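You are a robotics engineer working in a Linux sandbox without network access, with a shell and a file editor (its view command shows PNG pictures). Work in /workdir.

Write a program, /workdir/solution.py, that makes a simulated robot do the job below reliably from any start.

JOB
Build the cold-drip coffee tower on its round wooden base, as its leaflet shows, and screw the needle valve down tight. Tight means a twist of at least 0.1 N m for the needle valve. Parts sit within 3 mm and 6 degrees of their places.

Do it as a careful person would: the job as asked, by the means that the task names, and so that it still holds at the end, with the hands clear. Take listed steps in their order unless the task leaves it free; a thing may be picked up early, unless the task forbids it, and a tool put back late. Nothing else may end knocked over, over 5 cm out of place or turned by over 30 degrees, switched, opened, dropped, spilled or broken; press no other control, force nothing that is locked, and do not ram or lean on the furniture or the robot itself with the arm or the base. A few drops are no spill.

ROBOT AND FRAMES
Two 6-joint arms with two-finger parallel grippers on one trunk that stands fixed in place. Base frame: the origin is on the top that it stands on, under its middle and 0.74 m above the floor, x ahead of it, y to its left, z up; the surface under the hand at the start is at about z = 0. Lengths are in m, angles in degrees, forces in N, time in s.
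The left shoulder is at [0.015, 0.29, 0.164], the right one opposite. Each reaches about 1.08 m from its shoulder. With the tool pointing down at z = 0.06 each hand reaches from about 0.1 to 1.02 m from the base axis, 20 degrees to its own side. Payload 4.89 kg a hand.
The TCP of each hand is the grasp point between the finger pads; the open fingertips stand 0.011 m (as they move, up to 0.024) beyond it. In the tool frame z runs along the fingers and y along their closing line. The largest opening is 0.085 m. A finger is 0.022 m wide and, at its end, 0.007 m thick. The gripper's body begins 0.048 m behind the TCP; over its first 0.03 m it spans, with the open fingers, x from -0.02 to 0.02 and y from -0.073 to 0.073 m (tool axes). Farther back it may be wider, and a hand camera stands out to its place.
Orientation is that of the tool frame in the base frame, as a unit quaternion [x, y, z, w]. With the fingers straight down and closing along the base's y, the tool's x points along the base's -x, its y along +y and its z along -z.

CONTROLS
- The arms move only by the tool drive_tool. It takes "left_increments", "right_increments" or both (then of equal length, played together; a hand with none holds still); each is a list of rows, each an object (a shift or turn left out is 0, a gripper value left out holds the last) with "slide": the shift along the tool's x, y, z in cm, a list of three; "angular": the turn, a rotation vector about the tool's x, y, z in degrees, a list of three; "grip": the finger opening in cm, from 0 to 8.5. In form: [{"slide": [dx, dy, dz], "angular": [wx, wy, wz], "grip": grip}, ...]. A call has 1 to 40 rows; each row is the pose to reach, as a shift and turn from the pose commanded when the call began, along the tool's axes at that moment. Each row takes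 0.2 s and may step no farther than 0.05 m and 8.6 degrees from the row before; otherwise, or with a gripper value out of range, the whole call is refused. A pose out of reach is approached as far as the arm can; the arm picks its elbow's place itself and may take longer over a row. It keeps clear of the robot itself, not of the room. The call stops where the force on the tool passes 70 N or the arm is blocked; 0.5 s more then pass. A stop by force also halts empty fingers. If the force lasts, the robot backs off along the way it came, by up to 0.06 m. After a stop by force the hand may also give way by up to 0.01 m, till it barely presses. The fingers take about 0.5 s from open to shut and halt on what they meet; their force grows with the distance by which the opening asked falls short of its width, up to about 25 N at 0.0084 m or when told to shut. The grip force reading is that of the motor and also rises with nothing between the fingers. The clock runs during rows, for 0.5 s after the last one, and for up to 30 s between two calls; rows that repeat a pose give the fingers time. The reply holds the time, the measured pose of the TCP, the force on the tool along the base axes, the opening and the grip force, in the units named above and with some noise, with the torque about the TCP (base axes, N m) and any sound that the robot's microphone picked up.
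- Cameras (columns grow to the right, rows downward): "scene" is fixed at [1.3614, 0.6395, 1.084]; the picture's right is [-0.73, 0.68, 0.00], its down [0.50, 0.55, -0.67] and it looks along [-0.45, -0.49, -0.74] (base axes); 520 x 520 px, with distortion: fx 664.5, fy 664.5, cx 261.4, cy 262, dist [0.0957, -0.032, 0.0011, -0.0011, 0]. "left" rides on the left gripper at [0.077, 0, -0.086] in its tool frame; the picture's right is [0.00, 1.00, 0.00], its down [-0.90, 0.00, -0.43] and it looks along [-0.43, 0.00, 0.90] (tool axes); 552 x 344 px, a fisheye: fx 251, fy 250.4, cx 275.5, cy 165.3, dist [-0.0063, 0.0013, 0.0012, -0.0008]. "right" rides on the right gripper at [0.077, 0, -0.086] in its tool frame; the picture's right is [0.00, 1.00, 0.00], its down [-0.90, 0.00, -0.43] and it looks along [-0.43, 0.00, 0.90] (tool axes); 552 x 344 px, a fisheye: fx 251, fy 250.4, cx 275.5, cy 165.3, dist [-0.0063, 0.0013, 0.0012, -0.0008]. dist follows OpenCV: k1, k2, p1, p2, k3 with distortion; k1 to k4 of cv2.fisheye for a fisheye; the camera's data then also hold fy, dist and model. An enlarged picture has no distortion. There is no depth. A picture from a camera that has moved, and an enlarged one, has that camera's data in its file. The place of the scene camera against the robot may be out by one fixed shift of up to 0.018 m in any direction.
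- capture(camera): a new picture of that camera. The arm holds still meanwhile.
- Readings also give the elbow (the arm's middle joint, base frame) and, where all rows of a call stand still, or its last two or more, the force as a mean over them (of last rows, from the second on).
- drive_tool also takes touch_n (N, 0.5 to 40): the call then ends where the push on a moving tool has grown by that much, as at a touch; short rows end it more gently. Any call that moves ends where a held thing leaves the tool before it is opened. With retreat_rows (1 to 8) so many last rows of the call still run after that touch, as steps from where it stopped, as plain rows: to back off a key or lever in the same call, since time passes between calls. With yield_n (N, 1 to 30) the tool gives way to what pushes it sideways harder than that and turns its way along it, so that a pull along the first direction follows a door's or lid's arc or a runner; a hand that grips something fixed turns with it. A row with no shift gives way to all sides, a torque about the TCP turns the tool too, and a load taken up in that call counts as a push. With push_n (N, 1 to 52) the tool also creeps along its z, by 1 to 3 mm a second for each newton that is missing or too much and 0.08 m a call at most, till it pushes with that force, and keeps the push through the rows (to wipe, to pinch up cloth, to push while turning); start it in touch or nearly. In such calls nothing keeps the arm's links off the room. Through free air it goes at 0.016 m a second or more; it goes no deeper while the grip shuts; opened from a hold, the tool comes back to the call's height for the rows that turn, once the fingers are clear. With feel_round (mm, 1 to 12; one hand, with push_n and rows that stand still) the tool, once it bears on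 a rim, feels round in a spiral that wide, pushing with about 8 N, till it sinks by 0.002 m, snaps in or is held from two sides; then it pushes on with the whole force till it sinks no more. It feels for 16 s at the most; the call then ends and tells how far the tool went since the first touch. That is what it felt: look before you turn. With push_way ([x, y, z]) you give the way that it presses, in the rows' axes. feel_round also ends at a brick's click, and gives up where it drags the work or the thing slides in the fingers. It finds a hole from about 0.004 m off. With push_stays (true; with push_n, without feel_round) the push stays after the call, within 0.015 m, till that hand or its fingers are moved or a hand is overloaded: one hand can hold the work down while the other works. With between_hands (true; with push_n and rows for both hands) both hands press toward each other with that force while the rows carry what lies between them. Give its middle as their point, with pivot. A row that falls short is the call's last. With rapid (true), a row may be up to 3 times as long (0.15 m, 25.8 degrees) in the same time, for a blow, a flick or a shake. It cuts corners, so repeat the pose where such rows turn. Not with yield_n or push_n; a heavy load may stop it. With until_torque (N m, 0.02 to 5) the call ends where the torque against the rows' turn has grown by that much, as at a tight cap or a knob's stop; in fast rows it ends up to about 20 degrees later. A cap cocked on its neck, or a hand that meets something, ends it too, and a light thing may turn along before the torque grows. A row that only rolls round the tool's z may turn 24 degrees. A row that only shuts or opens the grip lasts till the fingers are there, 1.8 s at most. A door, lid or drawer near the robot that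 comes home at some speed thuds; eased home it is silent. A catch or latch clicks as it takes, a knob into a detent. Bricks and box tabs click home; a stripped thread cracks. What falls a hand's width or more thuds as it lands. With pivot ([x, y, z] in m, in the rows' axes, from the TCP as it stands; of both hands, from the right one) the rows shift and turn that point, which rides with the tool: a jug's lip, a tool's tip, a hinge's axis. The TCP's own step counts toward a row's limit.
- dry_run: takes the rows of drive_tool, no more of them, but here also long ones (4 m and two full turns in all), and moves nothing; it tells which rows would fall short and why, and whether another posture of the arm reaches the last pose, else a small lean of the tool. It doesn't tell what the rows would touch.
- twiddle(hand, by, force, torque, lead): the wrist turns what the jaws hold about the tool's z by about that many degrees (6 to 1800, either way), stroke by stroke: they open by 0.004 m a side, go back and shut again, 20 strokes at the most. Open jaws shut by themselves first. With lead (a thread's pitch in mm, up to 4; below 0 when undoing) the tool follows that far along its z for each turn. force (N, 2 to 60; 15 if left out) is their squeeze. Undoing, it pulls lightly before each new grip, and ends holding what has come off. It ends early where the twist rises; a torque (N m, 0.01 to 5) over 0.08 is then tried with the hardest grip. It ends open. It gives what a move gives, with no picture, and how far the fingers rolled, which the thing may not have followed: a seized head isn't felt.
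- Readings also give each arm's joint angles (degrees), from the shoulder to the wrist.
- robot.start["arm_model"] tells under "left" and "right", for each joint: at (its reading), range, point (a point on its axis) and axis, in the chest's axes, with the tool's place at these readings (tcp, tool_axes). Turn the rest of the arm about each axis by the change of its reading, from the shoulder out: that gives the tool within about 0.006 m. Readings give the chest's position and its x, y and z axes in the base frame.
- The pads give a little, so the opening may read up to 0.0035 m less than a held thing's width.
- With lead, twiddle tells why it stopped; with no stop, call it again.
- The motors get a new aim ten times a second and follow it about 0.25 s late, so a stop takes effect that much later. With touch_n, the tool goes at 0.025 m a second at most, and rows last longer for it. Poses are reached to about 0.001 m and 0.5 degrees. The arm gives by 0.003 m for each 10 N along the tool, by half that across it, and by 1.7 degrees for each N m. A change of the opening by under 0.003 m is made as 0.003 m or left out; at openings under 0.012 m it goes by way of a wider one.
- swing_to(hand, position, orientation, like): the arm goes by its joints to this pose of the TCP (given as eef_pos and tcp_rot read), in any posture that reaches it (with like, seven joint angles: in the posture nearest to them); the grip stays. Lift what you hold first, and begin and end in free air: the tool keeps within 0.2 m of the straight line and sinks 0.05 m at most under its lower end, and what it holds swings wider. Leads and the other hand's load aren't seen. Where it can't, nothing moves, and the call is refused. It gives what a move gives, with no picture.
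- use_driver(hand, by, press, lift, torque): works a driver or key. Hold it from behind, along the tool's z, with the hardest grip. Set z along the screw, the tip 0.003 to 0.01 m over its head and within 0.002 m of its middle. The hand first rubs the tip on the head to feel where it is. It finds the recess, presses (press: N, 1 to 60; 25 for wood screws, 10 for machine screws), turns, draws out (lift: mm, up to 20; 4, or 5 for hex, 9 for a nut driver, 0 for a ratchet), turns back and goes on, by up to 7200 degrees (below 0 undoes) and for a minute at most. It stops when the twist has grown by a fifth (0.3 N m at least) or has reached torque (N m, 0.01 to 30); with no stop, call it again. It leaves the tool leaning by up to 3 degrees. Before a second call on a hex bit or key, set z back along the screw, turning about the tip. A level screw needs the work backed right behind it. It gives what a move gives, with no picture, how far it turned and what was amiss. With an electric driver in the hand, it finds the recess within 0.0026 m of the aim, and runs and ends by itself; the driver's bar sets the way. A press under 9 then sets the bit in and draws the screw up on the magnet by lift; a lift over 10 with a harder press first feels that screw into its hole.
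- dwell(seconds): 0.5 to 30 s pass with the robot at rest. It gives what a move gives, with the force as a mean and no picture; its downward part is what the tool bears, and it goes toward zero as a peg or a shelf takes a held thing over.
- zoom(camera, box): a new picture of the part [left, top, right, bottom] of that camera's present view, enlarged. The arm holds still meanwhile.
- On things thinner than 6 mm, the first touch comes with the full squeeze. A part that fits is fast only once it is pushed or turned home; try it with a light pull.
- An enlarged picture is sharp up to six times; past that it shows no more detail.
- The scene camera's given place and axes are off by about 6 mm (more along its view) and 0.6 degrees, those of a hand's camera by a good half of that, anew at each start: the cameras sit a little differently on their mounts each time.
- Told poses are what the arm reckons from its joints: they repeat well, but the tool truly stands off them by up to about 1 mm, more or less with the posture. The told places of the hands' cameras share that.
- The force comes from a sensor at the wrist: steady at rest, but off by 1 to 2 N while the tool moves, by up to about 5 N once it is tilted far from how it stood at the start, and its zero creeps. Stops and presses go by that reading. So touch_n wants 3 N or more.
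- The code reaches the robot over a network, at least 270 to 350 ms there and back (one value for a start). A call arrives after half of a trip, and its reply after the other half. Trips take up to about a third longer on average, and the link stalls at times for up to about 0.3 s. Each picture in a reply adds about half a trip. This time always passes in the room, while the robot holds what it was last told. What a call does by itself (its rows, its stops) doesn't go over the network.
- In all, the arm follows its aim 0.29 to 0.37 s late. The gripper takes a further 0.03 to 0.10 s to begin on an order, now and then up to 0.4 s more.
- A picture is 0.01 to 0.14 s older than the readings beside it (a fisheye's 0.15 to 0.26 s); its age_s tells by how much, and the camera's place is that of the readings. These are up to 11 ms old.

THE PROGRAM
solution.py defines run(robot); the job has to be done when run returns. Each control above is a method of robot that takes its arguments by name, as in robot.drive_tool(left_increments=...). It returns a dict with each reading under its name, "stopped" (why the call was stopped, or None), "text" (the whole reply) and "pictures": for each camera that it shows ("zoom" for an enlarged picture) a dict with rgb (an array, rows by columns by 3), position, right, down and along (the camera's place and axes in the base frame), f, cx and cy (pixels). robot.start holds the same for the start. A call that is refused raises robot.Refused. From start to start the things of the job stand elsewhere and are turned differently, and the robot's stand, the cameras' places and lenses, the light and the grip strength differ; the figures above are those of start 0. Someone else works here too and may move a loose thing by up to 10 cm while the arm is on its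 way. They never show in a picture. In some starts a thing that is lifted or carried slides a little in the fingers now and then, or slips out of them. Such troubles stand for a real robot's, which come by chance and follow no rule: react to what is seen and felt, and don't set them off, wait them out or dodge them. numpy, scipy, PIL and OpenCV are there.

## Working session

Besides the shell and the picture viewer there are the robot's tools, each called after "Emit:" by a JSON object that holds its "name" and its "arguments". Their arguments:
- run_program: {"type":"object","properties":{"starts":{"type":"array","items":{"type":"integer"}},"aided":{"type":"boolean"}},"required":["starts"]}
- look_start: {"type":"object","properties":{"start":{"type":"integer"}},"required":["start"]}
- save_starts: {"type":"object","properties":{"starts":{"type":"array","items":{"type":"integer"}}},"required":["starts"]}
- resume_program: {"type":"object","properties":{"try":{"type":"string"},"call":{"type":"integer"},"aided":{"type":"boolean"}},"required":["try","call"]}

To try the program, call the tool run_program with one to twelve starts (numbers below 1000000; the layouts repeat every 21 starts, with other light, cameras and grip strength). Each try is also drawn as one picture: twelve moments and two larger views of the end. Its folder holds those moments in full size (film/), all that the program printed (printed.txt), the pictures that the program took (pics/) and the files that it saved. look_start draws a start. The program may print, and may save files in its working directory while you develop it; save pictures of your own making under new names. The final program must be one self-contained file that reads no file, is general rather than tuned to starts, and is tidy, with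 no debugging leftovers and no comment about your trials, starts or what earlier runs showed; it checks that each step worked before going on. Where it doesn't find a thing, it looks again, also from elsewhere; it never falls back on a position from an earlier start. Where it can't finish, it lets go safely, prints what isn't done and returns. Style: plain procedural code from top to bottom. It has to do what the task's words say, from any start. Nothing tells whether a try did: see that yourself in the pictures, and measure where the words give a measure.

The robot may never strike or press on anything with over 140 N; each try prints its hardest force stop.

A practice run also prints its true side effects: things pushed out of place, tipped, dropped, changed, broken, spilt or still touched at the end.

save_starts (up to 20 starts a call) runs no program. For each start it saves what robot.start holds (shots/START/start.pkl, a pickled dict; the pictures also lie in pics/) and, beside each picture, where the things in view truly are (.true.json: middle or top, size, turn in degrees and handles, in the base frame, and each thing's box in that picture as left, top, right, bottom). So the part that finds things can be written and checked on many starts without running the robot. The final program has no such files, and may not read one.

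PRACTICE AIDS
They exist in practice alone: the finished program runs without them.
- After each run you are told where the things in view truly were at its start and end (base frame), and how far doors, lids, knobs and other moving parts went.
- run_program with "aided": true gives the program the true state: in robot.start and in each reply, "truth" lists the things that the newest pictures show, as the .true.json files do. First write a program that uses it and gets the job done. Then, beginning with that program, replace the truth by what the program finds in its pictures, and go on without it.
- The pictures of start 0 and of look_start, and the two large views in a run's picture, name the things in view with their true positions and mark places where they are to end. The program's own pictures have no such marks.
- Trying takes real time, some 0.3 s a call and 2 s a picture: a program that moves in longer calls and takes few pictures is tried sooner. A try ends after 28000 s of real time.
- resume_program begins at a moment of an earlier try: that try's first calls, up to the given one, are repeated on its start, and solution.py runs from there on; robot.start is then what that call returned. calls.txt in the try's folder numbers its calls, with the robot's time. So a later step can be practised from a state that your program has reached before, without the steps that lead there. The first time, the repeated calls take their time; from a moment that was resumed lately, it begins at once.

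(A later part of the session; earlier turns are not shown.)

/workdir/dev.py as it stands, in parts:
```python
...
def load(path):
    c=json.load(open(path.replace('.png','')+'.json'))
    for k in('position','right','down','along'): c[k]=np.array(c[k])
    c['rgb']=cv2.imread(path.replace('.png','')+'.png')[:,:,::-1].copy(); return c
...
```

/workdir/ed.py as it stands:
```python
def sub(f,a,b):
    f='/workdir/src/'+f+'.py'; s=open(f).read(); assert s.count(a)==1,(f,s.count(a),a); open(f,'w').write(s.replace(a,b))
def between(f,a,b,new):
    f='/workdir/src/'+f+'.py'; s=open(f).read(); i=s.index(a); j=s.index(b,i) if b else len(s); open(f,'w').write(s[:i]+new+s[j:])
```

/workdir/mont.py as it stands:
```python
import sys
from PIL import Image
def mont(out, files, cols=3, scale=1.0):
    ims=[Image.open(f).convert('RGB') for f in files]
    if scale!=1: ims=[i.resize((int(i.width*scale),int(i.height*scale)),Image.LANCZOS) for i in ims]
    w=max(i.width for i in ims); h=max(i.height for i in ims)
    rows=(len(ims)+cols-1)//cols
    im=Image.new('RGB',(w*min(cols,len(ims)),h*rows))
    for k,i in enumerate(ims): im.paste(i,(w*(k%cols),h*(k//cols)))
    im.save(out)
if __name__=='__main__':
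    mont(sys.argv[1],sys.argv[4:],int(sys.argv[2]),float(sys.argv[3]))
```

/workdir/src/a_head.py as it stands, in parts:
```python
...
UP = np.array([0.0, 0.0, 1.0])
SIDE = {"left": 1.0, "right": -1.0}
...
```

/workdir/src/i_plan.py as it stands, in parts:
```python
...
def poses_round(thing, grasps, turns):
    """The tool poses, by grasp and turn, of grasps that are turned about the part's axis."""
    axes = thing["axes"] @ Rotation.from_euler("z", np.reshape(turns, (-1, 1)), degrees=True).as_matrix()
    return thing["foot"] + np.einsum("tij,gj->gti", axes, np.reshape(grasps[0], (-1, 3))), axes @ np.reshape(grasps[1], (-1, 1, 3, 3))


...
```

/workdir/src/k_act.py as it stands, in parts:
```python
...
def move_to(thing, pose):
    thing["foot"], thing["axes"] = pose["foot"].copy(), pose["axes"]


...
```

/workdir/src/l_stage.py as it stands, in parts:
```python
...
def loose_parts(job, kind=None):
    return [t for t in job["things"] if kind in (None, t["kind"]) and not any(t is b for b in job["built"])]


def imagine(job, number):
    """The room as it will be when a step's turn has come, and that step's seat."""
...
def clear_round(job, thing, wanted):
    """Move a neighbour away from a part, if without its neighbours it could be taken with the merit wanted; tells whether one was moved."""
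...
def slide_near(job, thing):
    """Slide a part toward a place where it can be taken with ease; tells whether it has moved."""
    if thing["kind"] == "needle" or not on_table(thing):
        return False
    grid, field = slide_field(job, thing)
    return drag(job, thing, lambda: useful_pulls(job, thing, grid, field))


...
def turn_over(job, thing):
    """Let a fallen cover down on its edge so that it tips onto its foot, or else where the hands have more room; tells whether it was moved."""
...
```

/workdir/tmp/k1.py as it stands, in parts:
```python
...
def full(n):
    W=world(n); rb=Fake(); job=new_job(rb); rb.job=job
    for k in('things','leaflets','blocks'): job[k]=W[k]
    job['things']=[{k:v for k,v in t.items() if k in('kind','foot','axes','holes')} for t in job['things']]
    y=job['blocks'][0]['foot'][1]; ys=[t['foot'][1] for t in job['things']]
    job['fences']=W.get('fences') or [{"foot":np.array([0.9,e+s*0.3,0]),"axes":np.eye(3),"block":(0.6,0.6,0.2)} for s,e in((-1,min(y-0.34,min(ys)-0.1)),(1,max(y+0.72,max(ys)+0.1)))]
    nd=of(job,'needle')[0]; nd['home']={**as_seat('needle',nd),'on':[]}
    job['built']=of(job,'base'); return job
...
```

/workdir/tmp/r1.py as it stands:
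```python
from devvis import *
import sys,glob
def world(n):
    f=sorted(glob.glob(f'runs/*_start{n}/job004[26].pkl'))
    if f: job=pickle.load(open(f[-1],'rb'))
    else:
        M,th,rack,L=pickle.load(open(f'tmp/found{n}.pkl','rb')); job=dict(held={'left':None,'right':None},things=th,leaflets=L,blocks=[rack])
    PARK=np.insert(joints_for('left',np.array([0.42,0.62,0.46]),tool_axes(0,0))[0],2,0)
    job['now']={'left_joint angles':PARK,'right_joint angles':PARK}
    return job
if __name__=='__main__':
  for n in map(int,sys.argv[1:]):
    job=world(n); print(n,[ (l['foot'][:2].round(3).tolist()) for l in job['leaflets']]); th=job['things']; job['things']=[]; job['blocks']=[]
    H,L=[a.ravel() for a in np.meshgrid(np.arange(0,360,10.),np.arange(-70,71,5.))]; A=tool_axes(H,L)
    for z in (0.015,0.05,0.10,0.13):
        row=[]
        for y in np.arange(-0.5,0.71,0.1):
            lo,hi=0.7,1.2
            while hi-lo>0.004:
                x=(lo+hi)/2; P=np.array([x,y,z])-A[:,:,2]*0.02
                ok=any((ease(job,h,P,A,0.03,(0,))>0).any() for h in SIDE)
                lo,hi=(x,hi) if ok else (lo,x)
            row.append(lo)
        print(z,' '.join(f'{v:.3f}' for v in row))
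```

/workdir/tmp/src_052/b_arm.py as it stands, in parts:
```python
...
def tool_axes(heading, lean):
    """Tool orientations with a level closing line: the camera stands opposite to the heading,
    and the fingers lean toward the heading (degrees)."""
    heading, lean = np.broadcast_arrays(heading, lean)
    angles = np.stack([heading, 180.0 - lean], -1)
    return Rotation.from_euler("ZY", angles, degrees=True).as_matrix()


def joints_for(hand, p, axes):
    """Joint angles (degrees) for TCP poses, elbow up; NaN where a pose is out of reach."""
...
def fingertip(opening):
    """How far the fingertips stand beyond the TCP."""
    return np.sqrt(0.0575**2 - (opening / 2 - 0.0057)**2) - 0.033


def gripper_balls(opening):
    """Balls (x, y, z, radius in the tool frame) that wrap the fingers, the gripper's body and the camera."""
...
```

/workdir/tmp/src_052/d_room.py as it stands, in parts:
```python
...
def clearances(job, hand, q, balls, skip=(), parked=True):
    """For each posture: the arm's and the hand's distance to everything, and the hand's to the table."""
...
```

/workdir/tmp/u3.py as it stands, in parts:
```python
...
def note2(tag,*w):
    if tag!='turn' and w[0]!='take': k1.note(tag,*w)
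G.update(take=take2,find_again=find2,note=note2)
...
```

```bash
cd /workdir && sed -i "s/    if tag!='turn' and w\[0\]!='take': k1.note(tag,\*w)/    if tag=='plan' and w[0]!='take': k1.note(tag,*w)/" tmp/u3.py && ./py - <<'E'
import sys; sys.path.insert(0,'/workdir')
from ed import sub
sub('l_stage','if turn_over(job, thing) or clear_round(job, thing, 0.0):','if turn_over(job, thing) or clear_round(job, thing, 0.0) or slide_near(job, thing):')
E
(timeout 100 ./py tmp/u3.py 8,sieve,31,-77,97 > tmp/u3a.out 2>&1 &); timeout 100 ./py tmp/u3.py 0,lid,40,-140,0 3,sieve,100,-60,20 3,funnel,150,-30,0; sleep 2; cat tmp/u3a.out
```

```text
0,lid,40,-140,0 [ 0.837 -0.166  0.008]
   rim pinch right tool lean 40 rel 140
   let go at tilt 150 [716. 220.   0.]
   rim pinch left tool lean 45 rel 135
   let go at tilt 77 [768. 388.   0.]
   ok 2
3,sieve,100,-60,20 [ 0.919 -0.07   0.012]
   plan pull sieve right [0.94] [240.] [-12.] [-25.98 -15.  ]
   plan pull sieve right [0.94] [260.] [-12.] [-21.21 -21.21]
   plan pull sieve right [0.94] [250.] [-12.] [-2.5  -4.33]
   rim pinch right tool lean 25 rel 140
   let go at tilt 150 [716. 174.   0.]
   rim pinch left tool lean 15 rel 135
   let go at tilt 77 [720. 301.   0.]
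   ok 7
3,funnel,150,-30,0 [ 0.969 -0.04   0.008]
   plan relocate vessel 0.93 [770. 150.   0.] [0. 0. 1.]
   plan pull funnel right [0.85] [220.] [-24.] [-40.    69.28]
   plan pull funnel right [0.78] [220.] [-24.] [-42.43  42.43]
   plan pull funnel right [0.88] [230.] [-24.] [0. 5.]
   plan pull funnel right [0.19] [150.] [-24.] [2.5  4.33]
   rim pinch left tool lean 40 rel 140
   let go at tilt 150 [696.  70.   0.]
   rim pinch left tool lean 45 rel 135
   let go at tilt 150 [700. 216.   0.]
   rim pinch left tool lean 40 rel 140
   let go at tilt 150 [696.  70.   0.]
   rim pinch left tool lean 45 rel 135
   let go at tilt 150 [700. 216.   0.]
   rim pinch left tool lean 40 rel 140
   let go at tilt 150 [696.  70.   0.]
   rim pinch left tool lean 45 rel 135
   let go at tilt 150 [700. 216.   0.]
   rim pinch left tool lean 40 rel 140
   let go at tilt 150 [696.  70.   0.]
   rim pinch left tool lean 45 rel 135
   let go at tilt 150 [700. 216.   0.]
Trying again, because the funnel is out of reach.
   let go at tilt 0 [ 733. -162.    0.]
   let go at tilt 180 [700. 216.   0.]
   rim pinch left tool lean 40 rel 140
   let go at tilt 150 [696.  70.   0.]
   rim pinch left tool lean 45 rel 135
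   let go at tilt 150 [700. 216.   0.]
   rim pinch left tool lean 40 rel 140
   let go at tilt 150 [696.  70.   0.]
   rim pinch left tool lean 45 rel 135
   let go at tilt 150 [700. 216.   0.]
   rim pinch left tool lean 40 rel 140
   let go at tilt 150 [696.  70.   0.]
   rim pinch left tool lean 45 rel 135
   let go at tilt 150 [700. 216.   0.]
   rim pinch left tool lean 40 rel 140
   let go at tilt 150 [696.  70.   0.]
   rim pinch left tool lean 45 rel 135
   let go at tilt 150 [700. 216.   0.]
   rim pinch left tool lean 40 rel 140
   let go at tilt 150 [696.  70.   0.]
   rim pinch left tool lean 45 rel 135
   let go at tilt 150 [700. 216.   0.]
Trying again, because the funnel is out of reach.
   let go at tilt 0 [ 733. -162.    0.]
   let go at tilt 180 [700. 216.   0.]
   rim pinch left tool lean 40 rel 140
   let go at tilt 150 [696.  70.   0.]
   rim pinch left tool lean 45 rel 135
   let go at tilt 150 [702. 216.   0.]
   rim pinch left tool lean 40 rel 140
   let go at tilt 150 [696.  70.   0.]
   rim pinch left tool lean 45 rel 135
   let go at tilt 150 [702. 216.   0.]
   rim pinch left tool lean 40 rel 140
   let go at tilt 150 [696.  70.   0.]
   rim pinch left tool lean 45 rel 135
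   let go at tilt 150 [702. 216.   0.]
   rim pinch left tool lean 40 rel 140
   let go at tilt 150 [696.  70.   0.]
   rim pinch left tool lean 45 rel 135
   let go at tilt 150 [702. 216.   0.]
   rim pinch left tool lean 40 rel 140
   let go at tilt 150 [696.  70.   0.]
   rim pinch left tool lean 45 rel 135
   let go at tilt 150 [702. 216.   0.]
Trying again, because the funnel is out of reach.
   let go at tilt 0 [ 733. -162.    0.]
   let go at tilt 180 [702. 216.   0.]
   rim pinch left tool lean 40 rel 140
   let go at tilt 150 [696.  70.   0.]
   rim pinch left tool lean 45 rel 135
   let go at tilt 150 [702. 216.   0.]
   rim pinch left tool lean 40 rel 140
   let go at tilt 150 [696.  70.   0.]
   rim pinch left tool lean 45 rel 135
   let go at tilt 150 [702. 216.   0.]
   rim pinch left tool lean 40 rel 140
   let go at tilt 150 [696.  70.   0.]
   rim pinch left tool lean 45 rel 135
   let go at tilt 150 [702. 216.   0.]
   rim pinch left tool lean 40 rel 140
   let go at tilt 150 [696.  70.   0.]
   rim pinch left tool lean 45 rel 135
   let go at tilt 150 [702. 216.   0.]
   rim pinch left tool lean 40 rel 140
   let go at tilt 150 [696.  70.   0.]
   rim pinch left tool lean 45 rel 135
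   let go at tilt 150 [702. 216.   0.]
Trying again, because the funnel is out of reach.
   let go at tilt 0 [ 733. -162.    0.]
   let go at tilt 180 [702. 216.   0.]
   rim pinch left tool lean 40 rel 140
   let go at tilt 150 [696.  70.   0.]
   rim pinch left tool lean 45 rel 135
   let go at tilt 150 [704. 218.   0.]
   rim pinch left tool lean 40 rel 140
   let go at tilt 150 [696.  70.   0.]
   rim pinch left tool lean 45 rel 135
   let go at tilt 150 [704. 218.   0.]
   rim pinch left tool lean 40 rel 140
   let go at tilt 150 [696.  70.   0.]
   rim pinch left tool lean 45 rel 135
   let go at tilt 150 [704. 218.   0.]
   rim pinch left tool lean 40 rel 140
   let go at tilt 150 [696.  70.   0.]
   rim pinch left tool lean 45 rel 135
   let go at tilt 150 [704. 218.   0.]
   rim pinch left tool lean 40 rel 140
   let go at tilt 150 [696.  70.   0.]
   rim pinch left tool lean 45 rel 135
   let go at tilt 150 [704. 218.   0.]
Trying again, because the funnel is out of reach.
   let go at tilt 0 [ 733. -162.    0.]
   let go at tilt 180 [704. 218.   0.]
   rim pinch left tool lean 40 rel 140
   let go at tilt 150 [696.  70.   0.]
   rim pinch left tool lean 45 rel 135
   let go at tilt 150 [704. 218.   0.]
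   rim pinch left tool lean 40 rel 140
   let go at tilt 150 [696.  70.   0.]
   rim pinch left tool lean 45 rel 135
   let go at tilt 150 [704. 218.   0.]
   rim pinch left tool lean 40 rel 140
   let go at tilt 150 [696.  70.   0.]
   rim pinch left tool lean 45 rel 135
   let go at tilt 150 [704. 218.   0.]
   rim pinch left tool lean 40 rel 140
   let go at tilt 150 [696.  70.   0.]
   rim pinch left tool lean 45 rel 135
   let go at tilt 150 [704. 218.   0.]
   rim pinch left tool lean 40 rel 140
   let go at tilt 150 [696.  70.   0.]
   rim pinch left tool lean 45 rel 135
   let go at tilt 150 [704. 218.   0.]
Trying again, because the funnel is out of reach.
   let go at tilt 0 [ 733. -162.    0.]
   let go at tilt 180 [704. 218.   0.]
   rim pinch left tool lean 40 rel 140
   let go at tilt 150 [696.  70.   0.]
   rim pinch left tool lean 45 rel 135
   let go at tilt 150 [796. 238.   0.]
   rim pinch left tool lean 40 rel 140
   let go at tilt 150 [696.  70.   0.]
   rim pinch left tool lean 45 rel 135
   let go at tilt 150 [796. 238.   0.]
   rim pinch left tool lean 40 rel 140
   let go at tilt 150 [696.  70.   0.]
   rim pinch left tool lean 45 rel 135
   let go at tilt 150 [796. 238.   0.]
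   rim pinch left tool lean 40 rel 140
   let go at tilt 150 [696.  70.   0.]
   rim pinch left tool lean 45 rel 135
   let go at tilt 150 [796. 238.   0.]
   rim pinch left tool lean 40 rel 140
   let go at tilt 150 [696.  70.   0.]
   rim pinch left tool lean 45 rel 135
   let go at tilt 150 [796. 238.   0.]
Trying again, because the funnel is out of reach.
   let go at tilt 0 [ 733. -162.    0.]
   let go at tilt 180 [796. 238.   0.]
   rim pinch left tool lean 40 rel 140
   let go at tilt 150 [696.  70.   0.]
   rim pinch left tool lean 45 rel 135
   let go at tilt 150 [796. 238.   0.]
   rim pinch left tool lean 40 rel 140
   let go at tilt 150 [696.  70.   0.]
   rim pinch left tool lean 45 rel 135
   let go at tilt 150 [796. 238.   0.]
   rim pinch left tool lean 40 rel 140
   let go at tilt 150 [696.  70.   0.]
   rim pinch left tool lean 45 rel 135
   let go at tilt 150 [796. 238.   0.]
   rim pinch left tool lean 40 rel 140
   let go at tilt 150 [696.  70.   0.]
   rim pinch left tool lean 45 rel 135
   let go at tilt 150 [796. 238.   0.]
   rim pinch left tool lean 40 rel 140
   let go at tilt 150 [696.  70.   0.]
   rim pinch left tool lean 45 rel 135
   let go at tilt 150 [796. 238.   0.]
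Traceback (most recent call last):
  File "/workdir/tmp/u3.py", line 24, in <module>
    try: persist(job,build_step,number); print('   ok',round(time.time()-t0),flush=True)
         ~~~~~~~^^^^^^^^^^^^^^^^^^^^^^^
  File "/workdir/src/n_build.py", line 29, in persist
    return action(job, *arguments)
  File "/workdir/src/n_build.py", line 58, in build_step
    raise Trouble(f"the {seat['kind']} is out of reach")
devjob.Trouble: the funnel is out of reach
8,sieve,31,-77,97 [0.891 0.1   0.012]
   plan relocate lid 0.67 [770. 310.   0.] [0. 0. 1.]
Trying again, because the sieve is out of reach.
   let go at tilt 0 [725.  43.   0.]
   let go at tilt 150 [891. 100.   0.]
Trying again, because the sieve is out of reach.
   let go at tilt 0 [725.  43.   0.]
   let go at tilt 150 [891. 100.   0.]
Trying again, because the sieve is out of reach.
   let go at tilt 0 [725.  43.   0.]
   let go at tilt 150 [891. 100.   0.]
Trying again, because the sieve is out of reach.
   let go at tilt 0 [725.  43.   0.]
   let go at tilt 150 [891. 100.   0.]
Trying again, because the sieve is out of reach.
   let go at tilt 0 [725.  43.   0.]
   let go at tilt 150 [891. 100.   0.]
Trying again, because the sieve is out of reach.
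   let go at tilt 0 [725.  43.   0.]
   let go at tilt 150 [891. 100.   0.]
Trying again, because the sieve is out of reach.
   let go at tilt 0 [725.  43.   0.]
   let go at tilt 150 [891. 100.   0.]
Traceback (most recent call last):
  File "/workdir/tmp/u3.py", line 24, in <module>
    try: persist(job,build_step,number); print('   ok',round(time.time()-t0),flush=True)
         ~~~~~~~^^^^^^^^^^^^^^^^^^^^^^^
  File "/workdir/src/n_build.py", line 29, in persist
    return action(job, *arguments)
  File "/workdir/src/n_build.py", line 58, in build_step
    raise Trouble(f"the {seat['kind']} is out of reach")
devjob.Trouble: the sieve is out of reach
```

```bash
cd /workdir && pkill -f u3.py; cat > tmp/u4.py <<'E'
import sys; sys.path.insert(0,'/workdir/tmp')
from k1 import *
job=full(8); kind='sieve'; number=8
world,seat=imagine(job,number); job['things']=world['things']; job['built']=job['things'][:number+1]
t=loose_parts(job,kind)[0]; move_to(t,pickle.load(open('/workdir/tmp/sieve71.pkl','rb'))); print(job['built'][0]['foot'],[(x['kind'],x['foot'][:2].round(2)) for x in loose_parts(job)])
job['things']=[x for x in job['things'] if x['kind']!='vessel']
width,height=.055,.0065
for aside in (-.014,-.011,-.008,0,.008,.011,.014):
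  leans=np.r_[-np.arange(60,181,5.),np.arange(60,181,5.)]; axes=tool_axes(0.,leans)
  g=height*UP-axes@[aside,0,fingertip(width)-.003],axes; turns=np.arange(0,360,5.)
  P,A=poses_round(t,g,turns); P=P.reshape(-1,3); A=A.reshape(-1,3,3)
  for hand in SIDE:
    q=joints_for(hand,P,A); ok=~np.isnan(q).any(1)&(A[:,2,2]<-.15)
    if not ok.any(): print(hand,'none'); continue
    arm,near,table=clearances(job,hand,q[ok],gripper_balls(.062),[t]); _,n2,t2=clearances(job,hand,q[ok],gripper_balls(.055),[t])
    m=np.min([(arm-.004)/4,near,table,t2],0); k=m.argmax(); i=np.flatnonzero(ok)[k]
    print(aside,hand,ok.sum(),'best',(np.array([arm[k],near[k],table[k],t2[k]])*1000).round(1),'lean',leans[i//72],'q',q[ok][k].round(), A[i][:,2].round(2))
E
./py tmp/u4.py
```

```text
[0.8604 0.1766 0.    ] [('post', array([ 0.68, -0.  ])), ('post', array([0.68, 0.04])), ('post', array([0.73, 0.  ])), ('needle', array([0.72, 0.04])), ('vessel', array([1.  , 0.19])), ('sieve', array([0.89, 0.09])), ('lid', array([0.83, 0.03])), ('ring', array([0.76, 0.54])), ('finial', array([ 0.8 , -0.15])), ('finial', array([ 0.87, -0.16])), ('finial', array([ 1.  , -0.11]))]
-0.014 left 899 best [ 5.2 -1.  -0.9 -1. ] lean 155.0 q [ 19.  64.  44. 120. 110. 159.] [ 0.29  0.26 -0.92]
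-0.014 right 754 best [-32.5  -3.    0.1  -0.2] lean 155.0 q [  22.   71.   30.  121.   83. -115.] [ 0.27  0.23 -0.93]
-0.011 left 900 best [-11.9   3.6  -1.3  -1.4] lean 160.0 q [ 19.  67.  36. 110. 112. 161.] [ 0.22  0.31 -0.92]
-0.011 right 748 best [-32.8  -7.4  -2.1  -2.1] lean -170.0 q [ 19.  72.  28. 114.  68.  51.] [ 0.09  0.42 -0.9 ]
-0.008 left 901 best [-8.2  0.7 -1.3 -1.4] lean 160.0 q [ 19.  66.  38. 111. 112. 161.] [ 0.22  0.31 -0.92]
-0.008 right 747 best [-32.8  -7.8  -3.3  -3.2] lean -170.0 q [ 18.  72.  29. 115.  68.  46.] [ 0.1   0.43 -0.9 ]
0 left 896 best [ 1.4 -5.3 -0.5 -0.7] lean 160.0 q [ 18.  65.  40. 111. 110. 156.] [ 0.21  0.29 -0.93]
0 right 758 best [-32.2  -8.   -1.2  -1.3] lean -160.0 q [ 21.  70.  33. 122.  78.  59.] [ 0.22  0.31 -0.92]
0.008 left 898 best [-8.9 -3.4 -2.2 -2.2] lean -160.0 q [ 19.  66.  38. 111. 113. -14.] [ 0.24  0.33 -0.91]
0.008 right 749 best [-32.8  -7.8  -3.3  -3.2] lean 170.0 q [  18.   72.   29.  115.   68. -134.] [ 0.1   0.43 -0.9 ]
0.011 left 897 best [-12.7  -1.6  -2.2  -2.2] lean -160.0 q [ 19.  67.  37. 111. 113. -14.] [ 0.24  0.33 -0.91]
0.011 right 747 best [-32.8  -7.4  -2.1  -2.1] lean 170.0 q [  19.   72.   28.  114.   68. -129.] [ 0.09  0.42 -0.9 ]
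0.014 left 897 best [ 4.  -4.5 -1.8 -1.8] lean -155.0 q [ 19.  64.  44. 121. 112. -16.] [ 0.31  0.29 -0.91]
0.014 right 749 best [-32.6  -6.5  -0.6  -0.7] lean 170.0 q [  19.   73.   26.  112.   69. -124.] [ 0.08  0.41 -0.91]
```

```bash
cd /workdir && ls && diff -rq src tmp/src_052; grep -n "resting_seats" -r src | head -20; wc -l solution.py
```

```text
__pycache__
dev.py
devjob.py
devrun.py
devvis.py
ed.py
ev.sh
kin.py
lg.sh
lp.sh
mk.py
mont.py
pic.py
pics
py
runs
shots
solution.py
src
start0
stub.py
stub_inj.py
stub_r.py
tmp
Files src/a_head.py and tmp/src_052/a_head.py differ
Files src/c_parts.py and tmp/src_052/c_parts.py differ
Files src/h_find.py and tmp/src_052/h_find.py differ
Files src/k_act.py and tmp/src_052/k_act.py differ
Files src/l_stage.py and tmp/src_052/l_stage.py differ
src/l_stage.py:53:def resting_seats(job, thing, away_from=None):
src/l_stage.py:108:    after, rests = seat_merits(world, thing, seat), resting_seats(job, thing, away_from)
src/l_stage.py:317:    spots = np.unique([middle_of(rest).round(3) * [1, 1, 0] for rest in resting_seats(job, {**thing, "axes": np.eye(3)})[:8]], axis=0)
src/n_build.py:13:    for seat in [thing["home"]] + resting_seats(job, thing):
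2103 solution.py
```

```bash
cd /workdir && diff -r tmp/src_052 src; sed -n 45,125p src/l_stage.py
```

```text
diff -r tmp/src_052/a_head.py src/a_head.py
7a8
> import itertools
diff -r tmp/src_052/c_parts.py src/c_parts.py
14c14
<     "sieve": [(0, 0), (23, 0), (24.5, 1.5), (24.5, 5), (27.5, 5), (27.5, 8), (27, 8.5), (6, 8.5), (6, 20.5), (4.5, 22), (0, 22)],
---
>     "sieve": [(0, 5), (21.5, 5), (21.5, 0), (23.5, 0), (24.5, 1), (24.5, 5), (27.5, 5), (27.5, 8), (27, 8.5), (6, 8.5), (6, 20.5), (4.5, 22), (0, 22)],
23c23
<            "sieve": [7, 8], "finial": [1, 4, 7], "vessel": [5, 6, 11, 13], "lid": [6, 7, 8], "needle": [6], "socket": [2]}
---
>            "sieve": [2, 9, 10], "finial": [1, 4, 7], "vessel": [5, 6, 11, 13], "lid": [6, 7, 8], "needle": [6], "socket": [2]}
63c63
<          "vessel": (0.0295, 0), "chamber": (0.0275, 0), "carafe": (0.036, 0)}
---
>          "vessel": (0.0295, 0), "chamber": (0.0275, 0), "carafe": (0.036, 0), "sieve": (0.0211, -60)}
68a69,70
> # The rim of a cover: its width and its height over the foot (mm).
> RIMS = {"funnel": (54, 11.5), "sieve": (55, 6.5), "lid": (58.6, 11)}
diff -r tmp/src_052/h_find.py src/h_find.py
102c102
<     if len(headings) and kind == "finial":
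---
>     if len(headings) and kind in ("finial", "funnel", "lid"):
109,112c109,111
< def nearest_rest(thing):
<     """The way of resting on a level that is most like a part's pose."""
<     axis = thing["axes"][:, 2]
<     return max(rests(thing["kind"], [np.degrees(np.arctan2(axis[1], axis[0]))]), key=lambda model: model["axes"][:, 2] @ axis)
---
> def rests_like(thing):
>     """The ways of resting on a level that are upright, or fallen toward where a part's top points."""
>     return rests(thing["kind"], [np.degrees(np.arctan2(thing["axes"][1, 2], thing["axes"][0, 2]))])
116c115
<     rest = nearest_rest(thing)
---
>     rest = max(rests_like(thing), key=lambda way: way["axes"][:, 2] @ thing["axes"][:, 2])
129a129,132
> def is_overturned(thing):
>     return thing["kind"] in COVERS and is_fallen(thing)
> 
> 
139c142
<     places, unlaid = grid.reshape(-1, 3), np.flatnonzero([not lies(model) for model in models])
---
>     places, unlaid = grid.reshape(-1, 3), np.flatnonzero([abs(model["axes"][2, 2]) > 0.99 for model in models])
146c149
<     step, numbers = max(STEP, 0.09 * np.hypot(RADIUS[kind], HEIGHT[kind] / 2)), np.arange(0.5, 600 if kind in LYING else 100)
---
>     step, numbers = max(STEP, 0.09 * np.hypot(RADIUS[kind], HEIGHT[kind] / 2)), np.arange(0.5, 100 if kind in ("base", "ring") else 600)
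diff -r tmp/src_052/k_act.py src/k_act.py
98c98
<         middle, ways = middle_of(pose), [nearest_rest(pose)] if lies(pose) else [way for way in rests(kind, [0]) if not lies(way)]
---
>         middle, ways = middle_of(pose), [way for way in rests_like(pose) if lies(way) == lies(pose)]
102c102,103
<     options = [pose for pose in options if not is_taken(job, pose) and any(shows_colour(job, picture, pose, known) for picture in pictures)]
---
>     options = [{**pose, "agree": pose["agree"] - 0.05 * is_overturned(pose)} for pose in options
>                if not is_taken(job, pose) and any(shows_colour(job, picture, pose, known) for picture in pictures)]
diff -r tmp/src_052/l_stage.py src/l_stage.py
296a297,343
> def rim_pinches(job, thing):
>     """Plans to pinch a fallen cover across its rim, with the fingers as far round toward its top as they can come."""
>     width, height = np.array(RIMS[thing["kind"]]) * MM
>     turns, plans = np.arange(0, 360, 10.0), []
>     for hand, side in itertools.product(SIDE, (-1, 1)):
>         leans, asides = (a.ravel() for a in np.meshgrid(side * np.arange(60, 181, 5.0), [-0.008, 0, 0.008]))
>         axes = tool_axes(0.0, leans)
>         grasps = height * UP - np.einsum("nij,nj->ni", axes, np.outer(asides, [1, 0, 0]) + (fingertip(width) - 0.003) * UP), axes
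>         poses = poses_round(thing, grasps, turns)
>         merits = np.minimum(ease(job, hand, *poses, width, [0 * UP], [thing]),
>                             ease(job, hand, *poses, width + max(GAPS), np.outer([0, 0.5, 1], lift_for(thing) * UP), [thing]))
>         worth = np.where(merits > 0.05, 200 - abs(leans[:, None]) + 20 * merits.clip(0, 0.5), 0)
>         grasp, turn = np.unravel_index(worth.argmax(), worth.shape)
>         if worth.max() > 0:
>             plans.append({"hand": hand, "grasp": [g[grasp] for g in grasps], "turn": turns[turn], "side": side, "width": width, "opening": width + max(GAPS)})
>     return plans
> 
> 
> def turn_over(job, thing):
>     """Let a fallen cover down on its edge so that it tips onto its foot, or else where the hands have more room; tells whether it was moved."""
>     spots = np.unique([middle_of(rest).round(3) * [1, 1, 0] for rest in resting_seats(job, {**thing, "axes": np.eye(3)})[:8]], axis=0)
>     best = {"worth": 0.0}
>     for plan, tilt in itertools.product(rim_pinches(job, thing), (40, 50, 60, 70, 77, 150)):
>         tilted = Rotation.from_euler("ZY", [(heading, plan["side"] * tilt) for heading in range(0, 360, 15)], degrees=True).as_matrix()
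>         feet = spots[:, None] + (sunk({**thing, "foot": 0 * UP, "axes": tilted[0]}) + 0.004) * UP
>         places = feet + tilted @ plan["grasp"][0]
>         axes = np.broadcast_to(tilted @ plan["grasp"][1], places.shape + (3,))
>         merits = np.minimum(ease(job, plan["hand"], places, axes, plan["opening"], [0 * UP, 0.035 * UP], [thing], watched=False),
>                             ease(job, plan["hand"], places - 0.06 * axes[..., 2], axes, plan["opening"], [0 * UP], [thing], watched=False))
>         worth = merits.clip(0, 0.5) * np.interp(tilt, [40, 77, 150], [1, 0.6, 0.05])
>         if worth.max() > best["worth"]:
>             k = np.unravel_index(worth.argmax(), worth.shape)
>             best = {"worth": worth.max(), "plan": plan, "pose": (places[k], axes[k])}
>             note("turn", plan["hand"], tilt, merits[k], places[k] * 1000)
>     if not best["worth"]:
>         return False
>     hand, (p, axes) = best["plan"]["hand"], best["pose"]
>     take(job, thing, best["plan"])
>     travel(job, hand, p + 0.035 * UP, axes)
>     slide(job, hand, p, step=0.004, touch_n=4)
>     job["held"][hand], thing["lost"] = None, True
>     set_grip(job, hand, best["plan"]["opening"])
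>     slide(job, hand, job["aim"][hand][0] - 0.06 * axes[:, 2], step=0.006)
>     find_again(job, thing)
>     return True
> 
> 
299a347,350
>         if is_overturned(thing):
>             if turn_over(job, thing) or clear_round(job, thing, 0.0) or slide_near(job, thing):
>                 continue
>             return
    gaps = [leaflet_gap(leaflet, places + 0.01 * UP) for leaflet in job["leaflets"]]
    for other in others_than(job, thing) + job["fences"]:
        if not is_held(job, other):
            gaps.append(thing_gap(other, places + 0.01 * UP) if "block" in other else
                        np.linalg.norm((places - middle_of(other))[..., :2], axis=-1) - spread(other))
    return np.min(gaps, 0) - spread(thing)


def resting_seats(job, thing, away_from=None):
    """Free poses for a part on the table or on the rack, which both hands reach; those that are near and roomy first."""
    kind, places = thing["kind"], grid_over([[0.66, -0.6], [0.93, 0.76]], 0.01).reshape(-1, 3)
    room = room_at(job, thing, places)
    if away_from is not None:
        room = np.minimum(room, np.linalg.norm((places - away_from["foot"])[:, :2], axis=1) - 0.13)
    inland = np.min([thing_gap(fence, places) for fence in job["fences"]], 0).clip(0, 0.2)
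    roomy = peaks(places, np.where(room > 0.015, 0.2 + 6 * np.minimum(room, 0.06) - abs(places[:, 0] - 0.77) + inland, 0), 0.05, 24)
    others = peaks(places, np.where(room > 0.01, 2 - places[:, 0] - abs(places[:, 1] - thing["foot"][1]), 0), 0.035, 70)
    spots = list(places[roomy + others])
    if kind != "ring" and HEIGHT[kind] < 0.08 and away_from is None:
        rack = job["blocks"][0]
        on_rack = rack["foot"] + np.outer([0, -0.035, 0.035, -0.07, 0.07], rack["axes"][:, 1]) + RACK[2] * UP
        spots[8:8] = on_rack[room_at({**job, "blocks": []}, thing, on_rack) > 0.008]
    slender = HEIGHT[kind] > 0.08
    headings = range(0, 360, 30) if is_fallen(thing) or slender and is_held(job, thing) else []
    ways = [way for way in rests(kind, headings) if lies(way) or not (slender or lies(thing) and is_fallen(way))]
    return [as_seat(kind, {**way, "foot": spot + way["foot"]}) for spot in spots for way in ways]


def rough_pinches(job, needle):
    """Plans to take the lying needle by any bit of it that the fingers get at, best first."""
    turn, plans = spins(needle)[0], []
    own_axes, along = needle["axes"] @ turned(turn), needle["axes"][:, 2]
    for place, dip, opening, yaws, worth in ROUGH_PINCHES:
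        headings, leans = (a.ravel() for a in np.meshgrid(np.r_[yaws, np.add(yaws, 180)], np.arange(-50, 51, 10.0)))
        axes, slant = tool_axes(headings + np.degrees(np.arctan2(along[1], along[0])), leans), np.radians(leans)
        corner = np.c_[0.011 * np.clip(leans / 30, -1, 1), 0 * leans, fingertip(0.015) + 0 * leans]
        places = needle["foot"] + place * along - np.einsum("nij,nj->ni", axes, corner)
        places[:, 2] = needle["foot"][2] + place * along[2] - dip + 0.011 * abs(np.sin(slant)) + fingertip(0.015) * np.cos(slant)
        for hand in SIDE:
            merits = worth * ease(job, hand, places, axes, opening, np.outer([0, 0.5, 1], lift_for(needle) * UP), [needle])
            plans += [{"merit": merits[k], "hand": hand, "turn": turn, "opening": opening,
                       "grasp": [(places[k] - needle["foot"]) @ own_axes, own_axes.T @ axes[k]]} for k in np.argsort(-merits)[:3]]
    return sorted(plans, key=lambda plan: -plan["merit"])


def promise(job, thing, after, pose):
    """How well a part serves its step from a pose. It counts a little that it can be carried on from there, or at least be raised."""
    onward = np.where(STYLES <= SHALLOW, 0.2, np.interp(abs(LEANS), [40, 60, 120, 135, 155], [0.16, 0.11, 0.06, 0.035, 0.005]))[:, None]
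    return plan_grasp(job, thing, {hand: np.maximum(after[hand], onward) for hand in SIDE}, pose)["merit"]


def relocate(job, thing, world, seat, least, away_from=None):
    """Put a part down where it serves its seat better than at present, if it can be carried there with the least merit given."""
    proper = plan_grasp(job, thing)["merit"]
    rough = rough_pinches(job, thing)[:6] if thing["kind"] == "needle" and lies(thing) and proper < GOOD else []
    if max([proper] + [plan["merit"] for plan in rough]) <= least:
        return False

    def carry_to(rest):
        plans = [{**plan, "merit": min(plan["merit"], setting_merits(job, plan["hand"], thing, rest, plan["grasp"], spins(rest))[0].max())}
                 for plan in rough]
        return max(plans + ([plan_grasp(job, thing, seat_merits(job, thing, rest))] if proper > least else []), key=lambda plan: plan["merit"])

    after, rests = seat_merits(world, thing, seat), resting_seats(job, thing, away_from)
    best = {"merit": 0.003 + 1.1 * (away_from is None) * promise(world, thing, after, thing)}
    for enough, rest in zip(np.linspace(0.6, -0.3, len(rests)).clip(0.1 if is_fallen(thing) else GOOD - 0.02), rests):
        later = promise(world, thing, after, rest)
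        plan = carry_to(rest) if later > best["merit"] + 0.002 else {"merit": 0.0}
        if plan["merit"] > least and min(later, 3 * plan["merit"]) > best["merit"]:
            best = {"merit": min(later, 3 * plan["merit"]), "plan": plan, "rest": rest}
        if "plan" in best and best["merit"] > min(enough, 2.5 * max([proper] + [plan["merit"] for plan in rough])):
            break
    if "plan" not in best:
        return False
    note("plan", "relocate", thing["kind"], best["merit"], best["rest"]["foot"] * 1000, best["rest"]["axes"][:, 2])
    take(job, thing, best["plan"])
    set_down(job, best["plan"]["hand"], best["rest"])
    return True


def slide_field(job, thing):
```

```bash
cd /workdir && python3 mont.py tmp/end.png 3 1.0 runs/053_start*/film/11* ; ls runs | tail -14; nproc
```

```text
050_start58
051_start58
052_start20
052_start60
052_start61
052_start63
052_start64
052_start65
053_start66
053_start71
053_start74
053_start76
053_start78
053_start79
2
```

```bash
cd /workdir && sed -i 's/"axes": np.eye(3)})\[:8\]\], axis=0)/"axes": np.eye(3)})[:30]], axis=0)/' src/l_stage.py && grep -n '\[:30\]' src/l_stage.py && ./py mk.py && ./py tmp/unused.py; (timeout 100 ./py tmp/k1.py 4 2>&1 | tail -5) & (timeout 100 ./py tmp/u3.py 0,lid,40,-140,0 2>&1 | tail -8) ; wait
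```

```text
317:    spots = np.unique([middle_of(rest).round(3) * [1, 1, 0] for rest in resting_seats(job, {**thing, "axes": np.eye(3)})[:30]], axis=0)
2160 lines
unused top ['run']
0,lid,40,-140,0 [ 0.837 -0.166  0.008]
   rim pinch right tool lean 40 rel 140
   let go at tilt 150 [ 771. -444.    0.]
   rim pinch right tool lean 45 rel 135
   let go at tilt 77 [ 684. -446.    0.]
   ok 2
   staged 4 s
   screw 5.7
   centre 826.8 24.0 238.4
   centre 826.8 24.0 238.4
   built 19 calls 858 t 1541 cpu 29
```

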